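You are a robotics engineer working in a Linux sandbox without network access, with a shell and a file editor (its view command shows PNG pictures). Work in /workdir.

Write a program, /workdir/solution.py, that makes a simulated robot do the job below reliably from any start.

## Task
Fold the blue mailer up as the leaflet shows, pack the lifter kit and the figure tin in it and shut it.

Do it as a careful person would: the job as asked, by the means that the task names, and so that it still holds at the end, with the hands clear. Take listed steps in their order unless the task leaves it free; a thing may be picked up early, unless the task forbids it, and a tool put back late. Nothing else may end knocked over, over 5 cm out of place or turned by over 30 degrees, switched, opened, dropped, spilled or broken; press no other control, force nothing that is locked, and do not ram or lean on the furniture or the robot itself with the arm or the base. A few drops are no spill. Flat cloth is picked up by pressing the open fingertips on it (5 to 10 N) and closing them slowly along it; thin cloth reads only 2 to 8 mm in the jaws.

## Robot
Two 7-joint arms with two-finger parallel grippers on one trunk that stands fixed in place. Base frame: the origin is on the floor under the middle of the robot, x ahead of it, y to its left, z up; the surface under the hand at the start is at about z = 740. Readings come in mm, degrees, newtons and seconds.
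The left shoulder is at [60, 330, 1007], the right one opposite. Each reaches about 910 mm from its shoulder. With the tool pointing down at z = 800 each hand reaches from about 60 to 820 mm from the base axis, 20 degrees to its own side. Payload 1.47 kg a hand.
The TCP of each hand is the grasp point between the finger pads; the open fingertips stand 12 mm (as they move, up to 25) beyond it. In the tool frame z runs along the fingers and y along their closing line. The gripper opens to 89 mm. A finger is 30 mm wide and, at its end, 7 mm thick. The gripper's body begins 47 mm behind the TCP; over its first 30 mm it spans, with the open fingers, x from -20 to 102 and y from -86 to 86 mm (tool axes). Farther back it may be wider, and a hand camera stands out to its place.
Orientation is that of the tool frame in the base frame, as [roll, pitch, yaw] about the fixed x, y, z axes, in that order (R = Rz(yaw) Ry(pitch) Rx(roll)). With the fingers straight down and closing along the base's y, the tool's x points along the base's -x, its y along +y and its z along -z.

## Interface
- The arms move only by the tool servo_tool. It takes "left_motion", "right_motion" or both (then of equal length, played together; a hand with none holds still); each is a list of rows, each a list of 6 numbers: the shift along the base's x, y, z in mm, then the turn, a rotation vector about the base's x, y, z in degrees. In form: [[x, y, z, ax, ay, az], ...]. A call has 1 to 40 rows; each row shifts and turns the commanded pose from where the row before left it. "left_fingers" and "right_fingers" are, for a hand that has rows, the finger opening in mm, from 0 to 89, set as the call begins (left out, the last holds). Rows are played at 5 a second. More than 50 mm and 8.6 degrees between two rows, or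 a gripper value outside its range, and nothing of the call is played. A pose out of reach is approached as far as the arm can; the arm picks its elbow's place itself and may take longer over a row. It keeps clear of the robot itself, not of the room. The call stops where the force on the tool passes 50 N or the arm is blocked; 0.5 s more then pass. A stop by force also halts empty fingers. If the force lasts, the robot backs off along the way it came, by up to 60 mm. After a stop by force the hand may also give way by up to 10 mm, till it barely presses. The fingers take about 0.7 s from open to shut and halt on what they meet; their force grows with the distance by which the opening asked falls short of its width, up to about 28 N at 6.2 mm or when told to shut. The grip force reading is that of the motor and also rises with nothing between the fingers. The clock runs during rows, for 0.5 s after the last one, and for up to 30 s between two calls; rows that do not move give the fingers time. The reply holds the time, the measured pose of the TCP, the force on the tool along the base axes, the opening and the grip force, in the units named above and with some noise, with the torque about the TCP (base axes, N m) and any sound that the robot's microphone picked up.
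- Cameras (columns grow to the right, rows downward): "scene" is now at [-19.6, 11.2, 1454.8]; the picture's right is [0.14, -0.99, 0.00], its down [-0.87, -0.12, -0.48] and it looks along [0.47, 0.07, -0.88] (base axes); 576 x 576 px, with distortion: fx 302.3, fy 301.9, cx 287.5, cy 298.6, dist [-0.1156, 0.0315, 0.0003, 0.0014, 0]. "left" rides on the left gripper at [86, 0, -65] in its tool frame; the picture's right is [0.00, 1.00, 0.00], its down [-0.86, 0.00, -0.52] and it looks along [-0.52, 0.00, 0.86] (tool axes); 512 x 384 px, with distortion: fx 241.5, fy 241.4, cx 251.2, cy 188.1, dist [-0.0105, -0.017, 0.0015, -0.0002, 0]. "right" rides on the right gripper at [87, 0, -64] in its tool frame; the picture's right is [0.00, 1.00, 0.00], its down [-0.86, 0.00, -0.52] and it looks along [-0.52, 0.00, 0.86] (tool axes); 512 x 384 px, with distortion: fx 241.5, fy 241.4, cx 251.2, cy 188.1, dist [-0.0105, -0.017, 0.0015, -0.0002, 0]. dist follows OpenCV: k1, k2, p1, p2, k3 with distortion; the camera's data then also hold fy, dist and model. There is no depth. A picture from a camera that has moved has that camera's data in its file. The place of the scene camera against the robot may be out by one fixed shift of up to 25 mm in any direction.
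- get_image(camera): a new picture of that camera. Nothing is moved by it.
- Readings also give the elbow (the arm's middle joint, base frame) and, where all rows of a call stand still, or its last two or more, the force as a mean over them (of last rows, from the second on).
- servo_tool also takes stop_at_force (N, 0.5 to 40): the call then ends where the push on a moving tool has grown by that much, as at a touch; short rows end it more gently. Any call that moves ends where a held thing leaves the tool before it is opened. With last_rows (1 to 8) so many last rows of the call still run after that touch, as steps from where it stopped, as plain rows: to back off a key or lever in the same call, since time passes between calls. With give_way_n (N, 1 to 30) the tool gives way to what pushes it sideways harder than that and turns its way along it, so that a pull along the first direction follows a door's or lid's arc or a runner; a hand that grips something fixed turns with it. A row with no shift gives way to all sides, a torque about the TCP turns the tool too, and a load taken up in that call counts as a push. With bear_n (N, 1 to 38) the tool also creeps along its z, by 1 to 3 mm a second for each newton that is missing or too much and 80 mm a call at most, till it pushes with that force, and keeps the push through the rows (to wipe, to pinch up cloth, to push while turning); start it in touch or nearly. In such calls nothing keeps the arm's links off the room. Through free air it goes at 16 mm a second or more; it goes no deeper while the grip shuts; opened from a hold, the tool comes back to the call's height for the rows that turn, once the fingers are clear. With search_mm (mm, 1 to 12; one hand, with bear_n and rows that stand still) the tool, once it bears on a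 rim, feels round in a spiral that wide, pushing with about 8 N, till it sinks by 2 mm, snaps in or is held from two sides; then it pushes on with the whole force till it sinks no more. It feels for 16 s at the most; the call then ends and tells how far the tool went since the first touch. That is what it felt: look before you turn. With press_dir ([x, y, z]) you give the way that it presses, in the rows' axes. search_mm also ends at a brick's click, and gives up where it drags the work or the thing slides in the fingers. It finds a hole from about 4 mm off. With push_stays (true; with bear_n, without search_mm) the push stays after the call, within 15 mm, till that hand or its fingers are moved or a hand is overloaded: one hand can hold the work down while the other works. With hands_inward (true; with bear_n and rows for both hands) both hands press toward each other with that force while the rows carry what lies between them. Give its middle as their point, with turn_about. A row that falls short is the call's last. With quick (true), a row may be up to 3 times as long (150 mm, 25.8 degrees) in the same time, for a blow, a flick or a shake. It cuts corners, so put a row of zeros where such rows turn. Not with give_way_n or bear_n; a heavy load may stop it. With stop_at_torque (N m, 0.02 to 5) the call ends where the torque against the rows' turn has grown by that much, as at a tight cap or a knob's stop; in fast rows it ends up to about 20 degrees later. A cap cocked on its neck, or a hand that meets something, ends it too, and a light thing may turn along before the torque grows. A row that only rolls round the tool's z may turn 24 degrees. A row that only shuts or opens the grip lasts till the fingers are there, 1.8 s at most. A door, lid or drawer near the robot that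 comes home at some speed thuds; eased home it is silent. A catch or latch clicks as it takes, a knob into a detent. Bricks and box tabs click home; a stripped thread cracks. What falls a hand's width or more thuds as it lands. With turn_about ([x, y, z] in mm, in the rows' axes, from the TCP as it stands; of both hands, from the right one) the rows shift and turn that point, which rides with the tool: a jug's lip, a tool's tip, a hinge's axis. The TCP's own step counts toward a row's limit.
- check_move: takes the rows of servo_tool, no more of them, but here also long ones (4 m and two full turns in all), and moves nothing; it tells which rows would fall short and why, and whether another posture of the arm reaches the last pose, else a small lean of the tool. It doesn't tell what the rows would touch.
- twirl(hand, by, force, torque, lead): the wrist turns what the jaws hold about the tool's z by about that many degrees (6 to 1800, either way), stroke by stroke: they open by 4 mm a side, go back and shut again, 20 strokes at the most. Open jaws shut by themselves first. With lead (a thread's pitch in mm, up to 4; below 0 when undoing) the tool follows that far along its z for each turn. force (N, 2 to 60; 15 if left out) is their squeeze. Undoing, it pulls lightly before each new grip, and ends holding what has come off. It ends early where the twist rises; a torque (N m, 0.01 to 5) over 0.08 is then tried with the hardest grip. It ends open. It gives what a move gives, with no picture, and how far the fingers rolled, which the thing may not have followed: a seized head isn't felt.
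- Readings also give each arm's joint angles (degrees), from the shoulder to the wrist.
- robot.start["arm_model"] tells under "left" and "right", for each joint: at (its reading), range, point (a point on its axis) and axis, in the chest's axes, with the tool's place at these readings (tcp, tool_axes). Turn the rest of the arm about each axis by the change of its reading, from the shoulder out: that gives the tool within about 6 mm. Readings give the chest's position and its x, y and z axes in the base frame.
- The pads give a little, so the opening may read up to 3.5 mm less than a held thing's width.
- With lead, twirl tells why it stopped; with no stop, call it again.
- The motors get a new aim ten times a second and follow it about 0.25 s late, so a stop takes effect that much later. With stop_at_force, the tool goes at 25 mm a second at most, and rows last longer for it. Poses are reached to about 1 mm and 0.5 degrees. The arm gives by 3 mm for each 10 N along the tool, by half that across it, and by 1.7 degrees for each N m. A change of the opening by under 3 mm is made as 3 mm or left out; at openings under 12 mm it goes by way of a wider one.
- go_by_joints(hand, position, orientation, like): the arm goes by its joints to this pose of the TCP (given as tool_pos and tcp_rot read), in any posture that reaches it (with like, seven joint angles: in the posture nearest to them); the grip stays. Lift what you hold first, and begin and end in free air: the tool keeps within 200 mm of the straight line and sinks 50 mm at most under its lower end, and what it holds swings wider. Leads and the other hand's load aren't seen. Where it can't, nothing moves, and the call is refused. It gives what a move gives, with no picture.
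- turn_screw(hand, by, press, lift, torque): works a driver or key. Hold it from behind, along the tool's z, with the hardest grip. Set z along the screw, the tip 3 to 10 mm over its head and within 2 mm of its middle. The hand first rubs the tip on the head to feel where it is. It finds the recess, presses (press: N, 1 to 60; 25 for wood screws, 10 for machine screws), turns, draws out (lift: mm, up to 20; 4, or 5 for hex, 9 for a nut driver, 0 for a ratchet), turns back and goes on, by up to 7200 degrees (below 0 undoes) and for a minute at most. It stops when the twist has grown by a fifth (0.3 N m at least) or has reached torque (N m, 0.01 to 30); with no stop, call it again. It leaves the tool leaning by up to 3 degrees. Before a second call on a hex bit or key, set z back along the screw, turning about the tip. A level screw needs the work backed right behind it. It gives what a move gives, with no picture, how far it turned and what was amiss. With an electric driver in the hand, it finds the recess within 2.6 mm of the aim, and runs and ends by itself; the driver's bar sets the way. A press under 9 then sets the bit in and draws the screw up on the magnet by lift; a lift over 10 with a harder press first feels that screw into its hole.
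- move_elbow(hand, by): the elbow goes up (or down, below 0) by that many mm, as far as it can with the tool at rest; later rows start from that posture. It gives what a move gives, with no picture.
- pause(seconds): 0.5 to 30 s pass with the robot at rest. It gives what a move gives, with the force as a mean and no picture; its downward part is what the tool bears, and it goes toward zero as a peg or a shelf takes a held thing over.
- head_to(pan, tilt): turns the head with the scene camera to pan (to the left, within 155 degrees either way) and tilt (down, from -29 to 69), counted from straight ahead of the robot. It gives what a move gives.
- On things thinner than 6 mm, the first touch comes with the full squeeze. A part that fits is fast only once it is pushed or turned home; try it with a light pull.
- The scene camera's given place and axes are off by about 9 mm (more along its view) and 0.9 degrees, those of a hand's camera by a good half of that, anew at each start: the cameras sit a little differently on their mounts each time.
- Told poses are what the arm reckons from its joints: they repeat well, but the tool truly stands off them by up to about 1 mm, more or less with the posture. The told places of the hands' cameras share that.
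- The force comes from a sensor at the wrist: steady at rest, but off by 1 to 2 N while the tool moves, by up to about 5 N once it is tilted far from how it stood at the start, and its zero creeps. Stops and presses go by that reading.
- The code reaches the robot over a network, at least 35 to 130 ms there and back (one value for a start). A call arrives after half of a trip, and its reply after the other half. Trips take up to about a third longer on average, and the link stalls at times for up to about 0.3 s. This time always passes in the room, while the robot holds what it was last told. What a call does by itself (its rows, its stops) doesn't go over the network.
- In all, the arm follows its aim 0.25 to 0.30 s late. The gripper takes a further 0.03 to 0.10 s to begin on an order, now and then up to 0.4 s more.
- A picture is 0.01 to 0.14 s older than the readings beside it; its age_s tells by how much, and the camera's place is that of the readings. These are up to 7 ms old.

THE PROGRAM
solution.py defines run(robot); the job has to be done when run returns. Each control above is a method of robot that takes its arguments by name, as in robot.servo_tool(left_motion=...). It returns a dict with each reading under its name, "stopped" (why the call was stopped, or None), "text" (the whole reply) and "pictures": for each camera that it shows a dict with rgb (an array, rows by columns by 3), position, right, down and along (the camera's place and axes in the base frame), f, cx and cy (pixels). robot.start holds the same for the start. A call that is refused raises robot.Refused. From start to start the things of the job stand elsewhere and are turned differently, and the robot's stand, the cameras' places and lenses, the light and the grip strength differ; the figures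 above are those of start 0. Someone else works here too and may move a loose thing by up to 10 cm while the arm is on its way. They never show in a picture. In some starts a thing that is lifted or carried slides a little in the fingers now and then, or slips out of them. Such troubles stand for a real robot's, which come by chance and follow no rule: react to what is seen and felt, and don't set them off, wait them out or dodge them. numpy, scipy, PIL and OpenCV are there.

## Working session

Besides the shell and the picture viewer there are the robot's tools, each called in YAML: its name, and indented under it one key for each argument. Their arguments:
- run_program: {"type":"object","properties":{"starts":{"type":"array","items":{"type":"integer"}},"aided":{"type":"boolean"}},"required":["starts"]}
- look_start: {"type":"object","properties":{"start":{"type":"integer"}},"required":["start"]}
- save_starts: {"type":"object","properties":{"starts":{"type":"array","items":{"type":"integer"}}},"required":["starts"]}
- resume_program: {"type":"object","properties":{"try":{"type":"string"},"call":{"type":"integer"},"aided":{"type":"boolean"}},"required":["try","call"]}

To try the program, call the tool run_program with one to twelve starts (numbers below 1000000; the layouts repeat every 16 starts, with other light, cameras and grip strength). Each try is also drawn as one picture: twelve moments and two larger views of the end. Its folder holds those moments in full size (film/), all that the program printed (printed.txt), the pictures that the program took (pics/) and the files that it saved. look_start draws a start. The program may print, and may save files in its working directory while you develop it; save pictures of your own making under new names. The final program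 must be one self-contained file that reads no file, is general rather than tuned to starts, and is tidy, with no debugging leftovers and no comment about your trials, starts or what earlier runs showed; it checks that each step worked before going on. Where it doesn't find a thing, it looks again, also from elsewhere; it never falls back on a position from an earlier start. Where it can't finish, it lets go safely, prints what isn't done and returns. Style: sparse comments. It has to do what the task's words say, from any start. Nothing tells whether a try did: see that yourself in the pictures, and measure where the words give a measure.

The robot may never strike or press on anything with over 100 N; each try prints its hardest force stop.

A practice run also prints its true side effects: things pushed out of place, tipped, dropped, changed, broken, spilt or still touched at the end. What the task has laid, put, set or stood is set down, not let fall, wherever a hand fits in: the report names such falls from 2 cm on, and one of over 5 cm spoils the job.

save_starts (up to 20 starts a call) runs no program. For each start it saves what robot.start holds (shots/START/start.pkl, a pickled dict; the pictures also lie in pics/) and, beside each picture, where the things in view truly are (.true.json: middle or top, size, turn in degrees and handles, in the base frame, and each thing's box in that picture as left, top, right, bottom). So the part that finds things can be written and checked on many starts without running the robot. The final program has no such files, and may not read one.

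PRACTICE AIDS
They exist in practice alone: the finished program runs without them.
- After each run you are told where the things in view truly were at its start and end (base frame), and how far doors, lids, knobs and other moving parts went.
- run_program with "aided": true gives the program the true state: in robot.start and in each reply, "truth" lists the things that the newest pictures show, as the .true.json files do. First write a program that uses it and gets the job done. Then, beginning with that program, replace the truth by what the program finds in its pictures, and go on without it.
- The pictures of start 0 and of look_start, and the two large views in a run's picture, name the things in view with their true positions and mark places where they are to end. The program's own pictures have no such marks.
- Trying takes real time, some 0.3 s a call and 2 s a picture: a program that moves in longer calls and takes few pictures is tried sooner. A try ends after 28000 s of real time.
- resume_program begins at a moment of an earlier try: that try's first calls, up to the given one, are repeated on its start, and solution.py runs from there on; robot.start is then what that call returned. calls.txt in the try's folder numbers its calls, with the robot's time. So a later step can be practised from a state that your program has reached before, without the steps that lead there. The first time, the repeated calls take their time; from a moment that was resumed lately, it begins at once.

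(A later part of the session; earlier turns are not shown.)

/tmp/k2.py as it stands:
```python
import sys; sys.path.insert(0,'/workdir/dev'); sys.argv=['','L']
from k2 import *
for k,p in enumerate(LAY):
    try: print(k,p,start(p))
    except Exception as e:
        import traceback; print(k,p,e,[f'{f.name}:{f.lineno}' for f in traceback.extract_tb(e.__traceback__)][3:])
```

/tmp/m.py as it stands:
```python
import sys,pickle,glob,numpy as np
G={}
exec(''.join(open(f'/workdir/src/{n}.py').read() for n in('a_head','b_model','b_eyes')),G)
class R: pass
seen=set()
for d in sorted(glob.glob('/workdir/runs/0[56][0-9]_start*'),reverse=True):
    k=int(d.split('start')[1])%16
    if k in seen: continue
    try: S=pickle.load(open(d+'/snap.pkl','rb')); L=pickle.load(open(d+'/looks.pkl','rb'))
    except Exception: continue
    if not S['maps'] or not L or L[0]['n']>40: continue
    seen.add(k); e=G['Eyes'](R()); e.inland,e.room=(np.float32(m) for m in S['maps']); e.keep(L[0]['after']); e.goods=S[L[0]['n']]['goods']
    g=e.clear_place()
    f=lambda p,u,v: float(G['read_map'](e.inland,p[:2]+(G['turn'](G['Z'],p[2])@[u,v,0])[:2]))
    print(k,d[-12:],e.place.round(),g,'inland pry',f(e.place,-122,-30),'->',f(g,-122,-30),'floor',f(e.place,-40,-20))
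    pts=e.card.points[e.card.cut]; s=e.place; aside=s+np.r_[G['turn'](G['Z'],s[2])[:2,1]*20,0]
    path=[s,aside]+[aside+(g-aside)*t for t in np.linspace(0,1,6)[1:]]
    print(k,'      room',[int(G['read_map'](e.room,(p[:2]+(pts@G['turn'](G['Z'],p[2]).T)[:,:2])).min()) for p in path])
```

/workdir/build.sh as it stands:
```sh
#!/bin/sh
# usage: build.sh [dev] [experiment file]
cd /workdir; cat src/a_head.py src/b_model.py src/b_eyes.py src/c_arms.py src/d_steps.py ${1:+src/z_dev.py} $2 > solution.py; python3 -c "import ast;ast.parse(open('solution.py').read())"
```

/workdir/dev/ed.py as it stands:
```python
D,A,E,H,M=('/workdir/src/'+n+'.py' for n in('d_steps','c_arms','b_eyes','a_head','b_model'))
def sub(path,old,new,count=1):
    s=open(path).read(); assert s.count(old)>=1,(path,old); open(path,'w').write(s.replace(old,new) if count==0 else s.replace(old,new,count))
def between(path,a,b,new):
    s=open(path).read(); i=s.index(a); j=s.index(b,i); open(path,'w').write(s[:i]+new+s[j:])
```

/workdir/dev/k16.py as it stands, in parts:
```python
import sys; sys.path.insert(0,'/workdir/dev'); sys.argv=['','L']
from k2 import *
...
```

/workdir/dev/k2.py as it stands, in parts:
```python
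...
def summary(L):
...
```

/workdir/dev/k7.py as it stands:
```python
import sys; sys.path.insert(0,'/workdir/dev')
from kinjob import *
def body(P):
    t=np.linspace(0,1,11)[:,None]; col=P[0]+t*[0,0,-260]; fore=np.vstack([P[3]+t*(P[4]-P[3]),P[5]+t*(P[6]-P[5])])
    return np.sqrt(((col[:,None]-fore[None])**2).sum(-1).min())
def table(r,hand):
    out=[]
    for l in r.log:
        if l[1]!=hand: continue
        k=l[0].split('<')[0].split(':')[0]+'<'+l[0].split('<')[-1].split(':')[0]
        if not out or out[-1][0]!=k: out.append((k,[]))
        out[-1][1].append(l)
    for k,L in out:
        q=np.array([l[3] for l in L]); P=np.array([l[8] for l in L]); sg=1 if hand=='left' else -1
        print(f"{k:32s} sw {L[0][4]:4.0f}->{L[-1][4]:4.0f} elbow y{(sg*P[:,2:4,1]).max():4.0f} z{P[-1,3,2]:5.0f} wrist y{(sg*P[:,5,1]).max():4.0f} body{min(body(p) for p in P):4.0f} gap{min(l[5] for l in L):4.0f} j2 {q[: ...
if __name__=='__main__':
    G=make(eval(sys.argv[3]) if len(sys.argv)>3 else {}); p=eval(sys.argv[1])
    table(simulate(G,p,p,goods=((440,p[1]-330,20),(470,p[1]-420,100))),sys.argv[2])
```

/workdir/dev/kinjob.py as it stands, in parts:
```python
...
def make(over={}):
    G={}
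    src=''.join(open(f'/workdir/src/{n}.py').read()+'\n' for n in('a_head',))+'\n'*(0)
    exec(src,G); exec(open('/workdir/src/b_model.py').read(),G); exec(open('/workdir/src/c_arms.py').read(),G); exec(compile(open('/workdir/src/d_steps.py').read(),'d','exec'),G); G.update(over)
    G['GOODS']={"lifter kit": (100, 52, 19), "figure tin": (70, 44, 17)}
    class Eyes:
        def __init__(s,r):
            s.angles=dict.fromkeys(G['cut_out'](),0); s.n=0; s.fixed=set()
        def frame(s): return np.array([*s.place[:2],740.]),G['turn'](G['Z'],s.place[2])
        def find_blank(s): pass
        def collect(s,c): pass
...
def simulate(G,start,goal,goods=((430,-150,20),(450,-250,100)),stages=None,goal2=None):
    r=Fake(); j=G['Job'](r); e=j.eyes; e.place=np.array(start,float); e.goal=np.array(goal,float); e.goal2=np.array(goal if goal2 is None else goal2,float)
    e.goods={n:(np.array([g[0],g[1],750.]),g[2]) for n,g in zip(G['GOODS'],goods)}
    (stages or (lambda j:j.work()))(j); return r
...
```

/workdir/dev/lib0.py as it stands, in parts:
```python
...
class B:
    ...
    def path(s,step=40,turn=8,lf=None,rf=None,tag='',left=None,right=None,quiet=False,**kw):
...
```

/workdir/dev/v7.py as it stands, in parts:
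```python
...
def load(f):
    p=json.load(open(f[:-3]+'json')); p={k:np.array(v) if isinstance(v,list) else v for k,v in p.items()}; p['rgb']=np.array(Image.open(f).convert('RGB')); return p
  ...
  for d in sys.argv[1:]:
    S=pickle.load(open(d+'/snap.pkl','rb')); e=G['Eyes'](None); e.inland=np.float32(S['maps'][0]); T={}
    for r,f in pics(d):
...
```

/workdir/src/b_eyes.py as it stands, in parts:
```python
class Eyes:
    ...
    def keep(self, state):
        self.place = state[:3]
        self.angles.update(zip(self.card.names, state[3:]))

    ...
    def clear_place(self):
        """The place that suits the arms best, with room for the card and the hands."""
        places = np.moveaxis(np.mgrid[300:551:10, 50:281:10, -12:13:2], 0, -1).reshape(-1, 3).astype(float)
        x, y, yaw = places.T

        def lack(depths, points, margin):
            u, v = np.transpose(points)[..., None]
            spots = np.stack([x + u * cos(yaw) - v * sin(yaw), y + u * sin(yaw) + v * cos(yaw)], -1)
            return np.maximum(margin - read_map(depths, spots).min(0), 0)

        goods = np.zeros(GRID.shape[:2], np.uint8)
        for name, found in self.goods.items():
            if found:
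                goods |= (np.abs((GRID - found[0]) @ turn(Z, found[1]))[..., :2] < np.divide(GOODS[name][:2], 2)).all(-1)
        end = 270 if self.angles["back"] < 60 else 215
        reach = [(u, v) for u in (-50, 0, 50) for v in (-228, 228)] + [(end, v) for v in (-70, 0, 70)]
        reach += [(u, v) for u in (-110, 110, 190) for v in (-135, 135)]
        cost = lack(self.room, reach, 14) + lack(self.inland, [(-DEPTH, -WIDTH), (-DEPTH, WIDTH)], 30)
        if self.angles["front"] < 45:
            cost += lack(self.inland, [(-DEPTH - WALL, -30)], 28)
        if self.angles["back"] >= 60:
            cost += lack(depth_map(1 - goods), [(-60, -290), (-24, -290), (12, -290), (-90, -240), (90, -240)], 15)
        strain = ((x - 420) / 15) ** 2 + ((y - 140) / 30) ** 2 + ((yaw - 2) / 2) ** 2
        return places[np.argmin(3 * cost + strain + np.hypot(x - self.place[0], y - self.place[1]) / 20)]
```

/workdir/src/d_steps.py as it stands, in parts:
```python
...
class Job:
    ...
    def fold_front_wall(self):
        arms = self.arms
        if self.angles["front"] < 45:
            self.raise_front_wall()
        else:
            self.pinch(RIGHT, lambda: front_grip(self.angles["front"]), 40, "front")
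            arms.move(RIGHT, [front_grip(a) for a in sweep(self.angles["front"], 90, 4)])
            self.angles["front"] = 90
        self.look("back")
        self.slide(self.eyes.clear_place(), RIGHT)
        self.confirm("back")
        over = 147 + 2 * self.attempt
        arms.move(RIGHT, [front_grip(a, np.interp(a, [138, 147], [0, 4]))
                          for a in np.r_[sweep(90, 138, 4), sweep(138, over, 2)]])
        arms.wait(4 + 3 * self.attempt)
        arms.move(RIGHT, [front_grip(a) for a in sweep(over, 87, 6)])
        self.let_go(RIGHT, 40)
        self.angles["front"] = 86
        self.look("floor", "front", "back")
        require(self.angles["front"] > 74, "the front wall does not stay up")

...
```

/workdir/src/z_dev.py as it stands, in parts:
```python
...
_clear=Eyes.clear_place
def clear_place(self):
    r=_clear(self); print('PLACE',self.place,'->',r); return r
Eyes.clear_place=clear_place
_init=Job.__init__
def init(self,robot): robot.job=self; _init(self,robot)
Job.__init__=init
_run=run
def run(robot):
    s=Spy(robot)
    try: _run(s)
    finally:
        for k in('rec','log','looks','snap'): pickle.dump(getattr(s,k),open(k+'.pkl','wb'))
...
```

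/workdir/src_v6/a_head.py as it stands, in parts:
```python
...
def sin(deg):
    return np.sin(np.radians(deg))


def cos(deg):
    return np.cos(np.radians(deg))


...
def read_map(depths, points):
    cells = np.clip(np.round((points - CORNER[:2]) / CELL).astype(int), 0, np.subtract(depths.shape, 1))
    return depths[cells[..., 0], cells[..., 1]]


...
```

```bash
cd /workdir; cat > /tmp/m2.py <<'EOF'
import sys,pickle,glob,numpy as np,cv2
G={}
exec(''.join(open(f'/workdir/src/{n}.py').read() for n in('a_head','b_model','b_eyes')),G)
class R: pass
seen={}
for d in sorted(glob.glob('/workdir/runs/0[56][0-9]_start*'),reverse=True):
    k=int(d.split('start')[1])%16
    if k in seen: continue
    try: S=pickle.load(open(d+'/snap.pkl','rb')); L=pickle.load(open(d+'/looks.pkl','rb'))
    except Exception: continue
    if not S['maps'] or not L or L[0]['n']>40: continue
    e=G['Eyes'](R()); e.inland,e.room=(np.float32(m) for m in S['maps']); e.keep(L[0]['after']); e.goods=S[L[0]['n']]['goods']
    g=e.clear_place()
    im=np.zeros(e.room.shape+(3,),np.uint8); im[e.inland>0]=(120,170,210); im[e.room<0]=(40,40,160)
    im=cv2.resize(im,None,fx=2,fy=2,interpolation=0)
    pts=e.card.points[e.card.cut]
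    for p,c in((e.place,(255,0,0)),(g,(0,120,0))):
        for q in (p[:2]+(pts@G['turn'](G['Z'],p[2]).T)[:,:2]-G['CORNER'][:2])/2+1: cv2.circle(im,(int(q[1]),int(q[0])),1,c,-1)
    im=np.ascontiguousarray(im[::-1,::-1][20:420,40:500]); cv2.putText(im,str(k),(5,30),0,1,(255,255,255),2); seen[k]=im
cv2.imwrite('/tmp/maps.png',np.vstack([np.hstack([seen[4*r+c] for c in range(4)]) for r in range(4)]))
EOF
export OMP_NUM_THREADS=1; python3 /tmp/m2.py
```

```text
(no output)
```

View /tmp/maps.png

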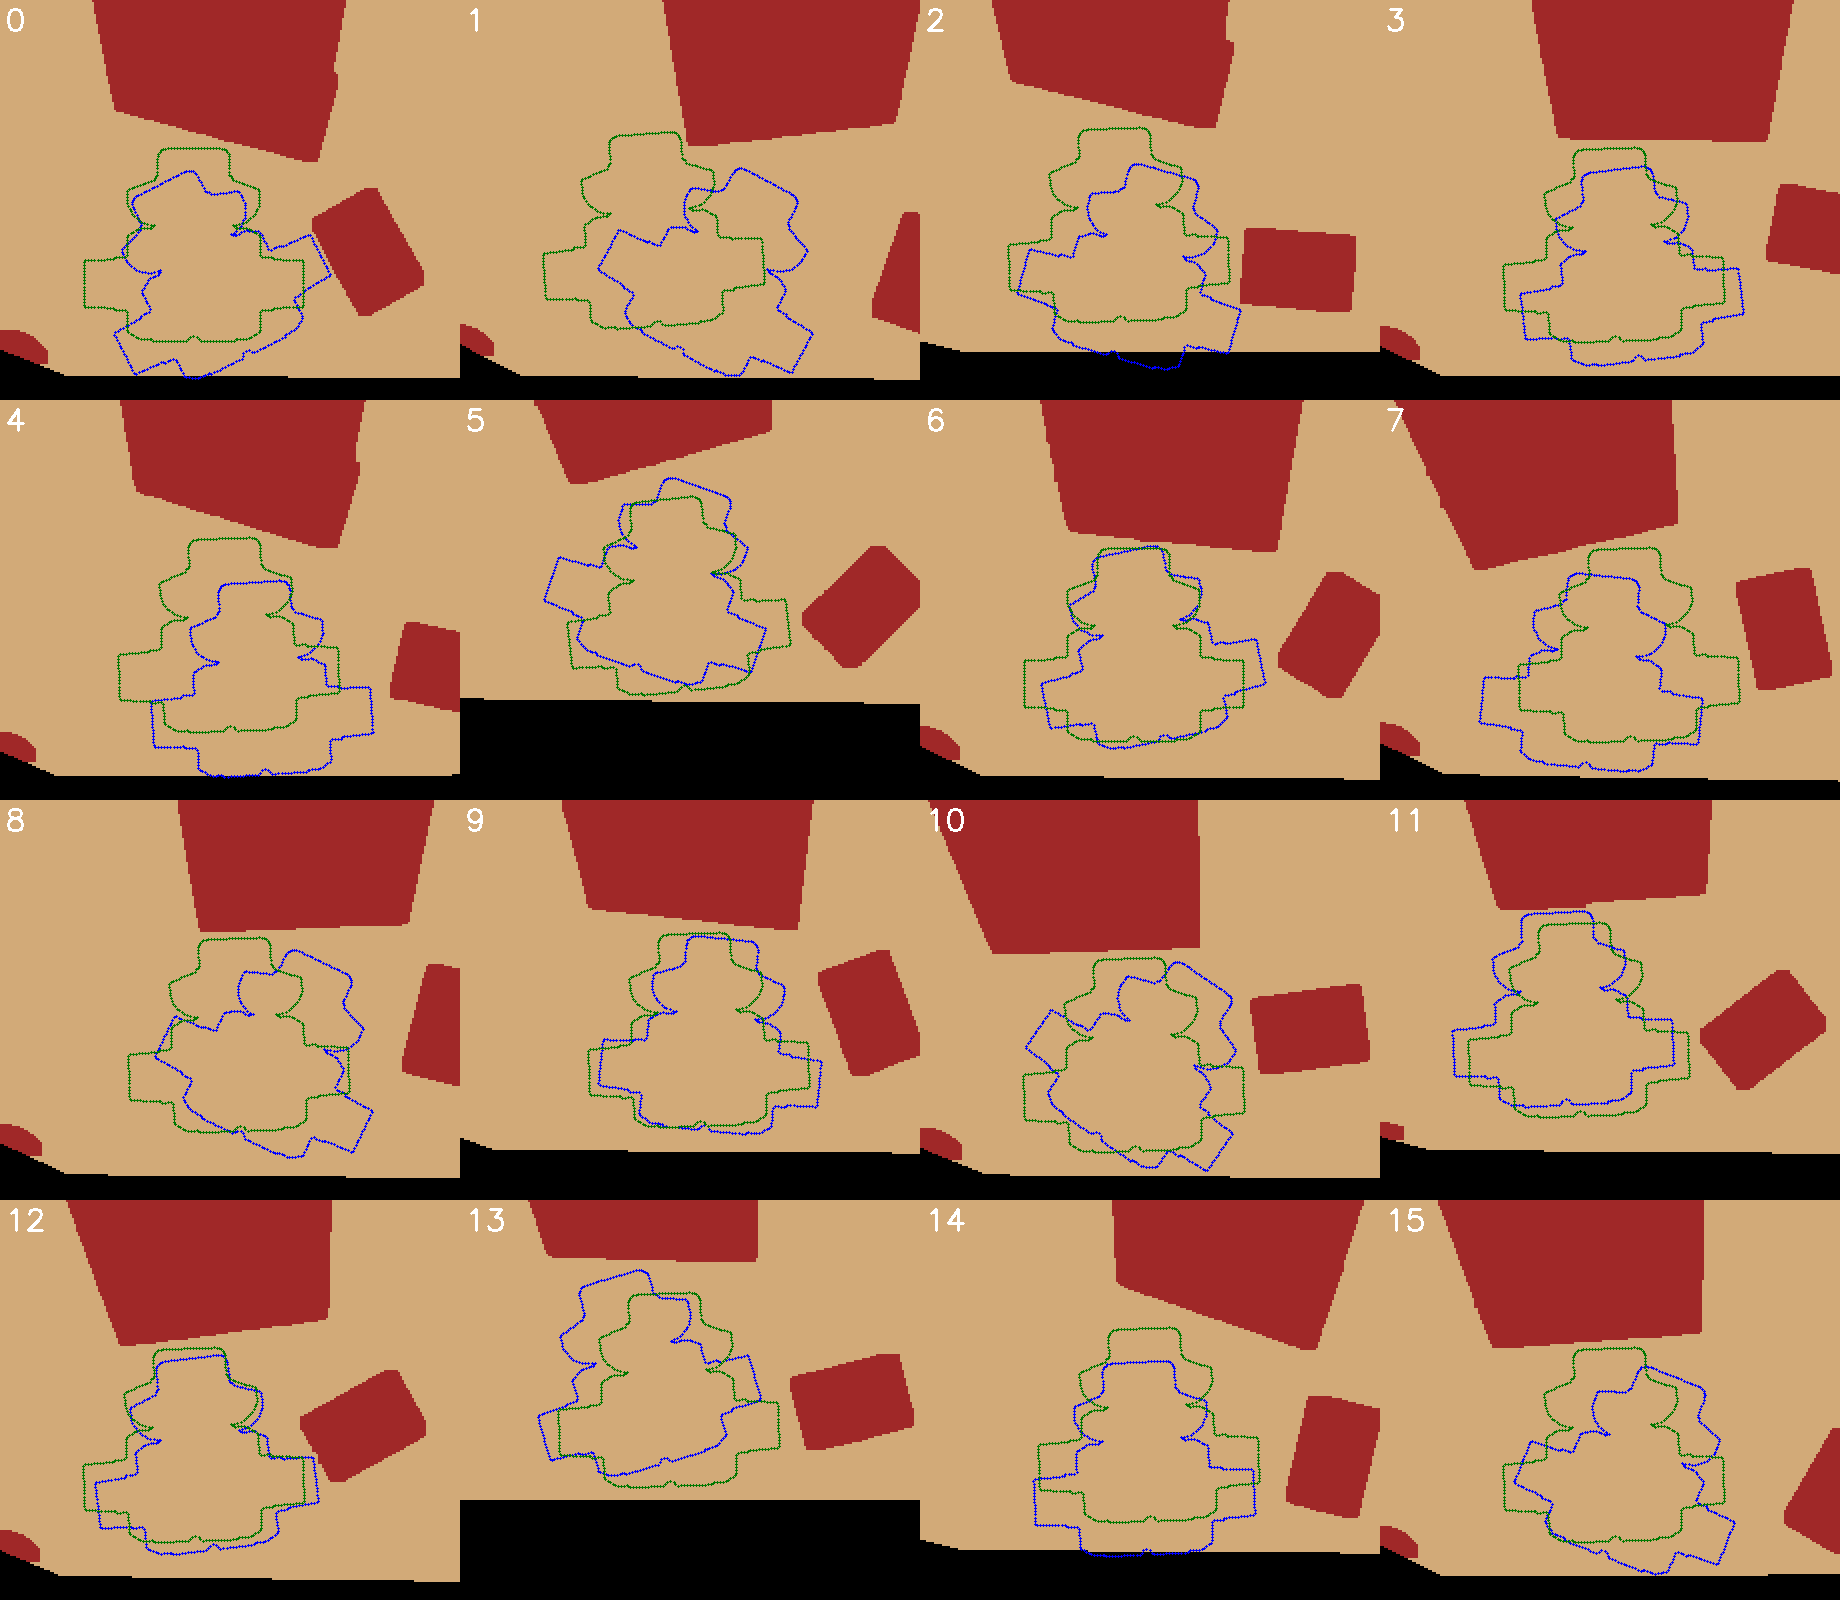

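```bash
cd /workdir; cat > /tmp/p.py <<'EOF'
import sys; sys.path.insert(0,'/workdir/dev')
from ed import *
between(E,'    def clear_place(','        goods = np.zeros(','''    def clear_place(self):
        """The place that suits the arms best, with room for the card and the hands, there and on the way."""
        places = np.moveaxis(np.mgrid[300:551:10, 50:281:10, -12:13:2], 0, -1).reshape(-1, 3).astype(float)

        def lack(depths, points, margin, share=1):
            x, y, yaw = (self.place + share * (places - self.place)).T
            u, v = np.transpose(points)[..., None]
            spots = np.stack([x + u * cos(yaw) - v * sin(yaw), y + u * sin(yaw) + v * cos(yaw)], -1)
            return np.maximum(margin - read_map(depths, spots).min(0), 0)

''')
sub(E,'''        if self.angles["front"] < 45:
''','''        cost += sum(lack(self.room, reach, 8, share) for share in (0.4, 0.6, 0.8))
        if self.angles["front"] < 45:
''')
sub(E,'''        strain = ((x - 420) / 15) ** 2 + ((y - 140) / 30) ** 2 + ((yaw - 2) / 2) ** 2
        return places[np.argmin(3 * cost + strain + np.hypot(x - self.place[0], y - self.place[1]) / 20)]
''','''        strain = (((places - (420, 140, 2)) / (15, 30, 2)) ** 2).sum(1)
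        return places[np.argmin(3 * cost + strain + np.linalg.norm((places - self.place)[:, :2], axis=1) / 20)]
''')
EOF
python3 /tmp/p.py; ./build.sh dev; export OMP_NUM_THREADS=1; python3 /tmp/m.py | sort -n
```

```text
0       room [8, 28, 28, 30, 34, 28, 16]
0 059_start256 [329. 153.  27.] [370. 210.   0.] inland pry 48.0 -> 64.0 floor 100.0
1       room [55, 43, 28, 24, 20, 20, 16]
1 059_start257 [335. 107. -28.] [360. 130.   2.] inland pry 32.0 -> 60.0 floor 100.0
2       room [12, 23, 20, 24, 28, 32, 19]
2 060_start258 [335. 180. -16.] [420. 210.   4.] inland pry -28.0 -> 68.0 floor 60.0
3       room [56, 56, 48, 40, 32, 24, 16]
3 059_start259 [330.  94.   7.] [370. 130.   2.] inland pry 28.0 -> 64.0 floor 100.0
4       room [40, 60, 68, 61, 47, 33, 19]
4 060_start260 [303.  74.   4.] [390. 140.   2.] inland pry -4.0 -> 84.0 floor 80.0
5       room [35, 21, 28, 33, 42, 40, 28]
5 058_start245 [508. 208. -19.] [470. 160.   6.] inland pry 48.0 -> 20.0 floor 100.0
6       room [12, 16, 12, 12, 12, 16, 16]
6 060_start262 [370. 131.  12.] [370. 170.   0.] inland pry 76.0 -> 68.0 floor 100.0
7       room [49, 43, 37, 30, 25, 20, 14]
7 060_start263 [316. 175.  -6.] [370. 100.   2.] inland pry 12.0 -> 68.0 floor 96.0
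8       room [44, 32, 28, 20, 16, 16, 16]
8 059_start264 [369.  70. -26.] [390. 120.   2.] inland pry 64.0 -> 84.0 floor 100.0
9       room [28, 28, 28, 24, 21, 23, 20]
9 060_start265 [391.  98.  -6.] [400. 120.   2.] inland pry 36.0 -> 48.0 floor 100.0
10       room [28, 16, 8, 4, 8, 12, 16]
10 060_start266 [357. 179. -34.] [350. 170.   2.] inland pry 56.0 -> 44.0 floor 100.0
11       room [8, 8, 12, 16, 24, 28, 24]
11 060_start267 [442. 231.   3.] [420. 200.   2.] inland pry 88.0 -> 68.0 floor 100.0
12       room [8, 25, 25, 25, 24, 20, 16]
12 060_start268 [352. 184.   7.] [370. 210.   2.] inland pry 56.0 -> 68.0 floor 100.0
13       room [24, 28, 36, 44, 50, 41, 31]
13 059_start269 [522. 219.  16.] [480. 180.   2.] inland pry 76.0 -> 24.0 floor 100.0
14       room [64, 84, 78, 72, 68, 59, 43]
14 060_start270 [343. 149.   3.] [410. 140.   2.] inland pry -12.0 -> 56.0 floor 72.0
15       room [60, 51, 40, 32, 24, 20, 16]
15 060_start271 [332. 109. -22.] [370. 130.   2.] inland pry 24.0 -> 64.0 floor 100.0
```

```bash
cd /workdir; cat > dev/k17.py <<'EOF'
import sys; sys.path.insert(0,'/workdir/dev'); ps=eval(sys.argv[1]); sys.argv=['','A']
from k2 import *
for p in ps:
    try:
        r=simulate(G,p,p,stages=stA); L=[l for l in r.log if 'survey' not in l[0] and 'park' not in l[0]]
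        print(p,summary(L))
    except Exception as e:
        import traceback; print(p,e,[f'{f.name}:{f.lineno}' for f in traceback.extract_tb(e.__traceback__)][3:])
EOF
export OMP_NUM_THREADS=1; python3 dev/k17.py "[(350,170,2),(360,130,2),(370,130,2),(370,210,0),(340,170,2),(330,150,2),(420,210,4),(440,160,2),(450,160,2),(460,160,2),(450,100,2)]"
```

```text
(350, 170, 2) bl139 l1
(360, 130, 2) bl150 
(370, 130, 2) bl158 
(370, 210, 0) bl162 J 
(340, 170, 2) bl128 l1
(330, 150, 2) bl121 J l1
(420, 210, 4) 
(440, 160, 2) 
(450, 160, 2) 
(460, 160, 2) 
(450, 100, 2) 
```

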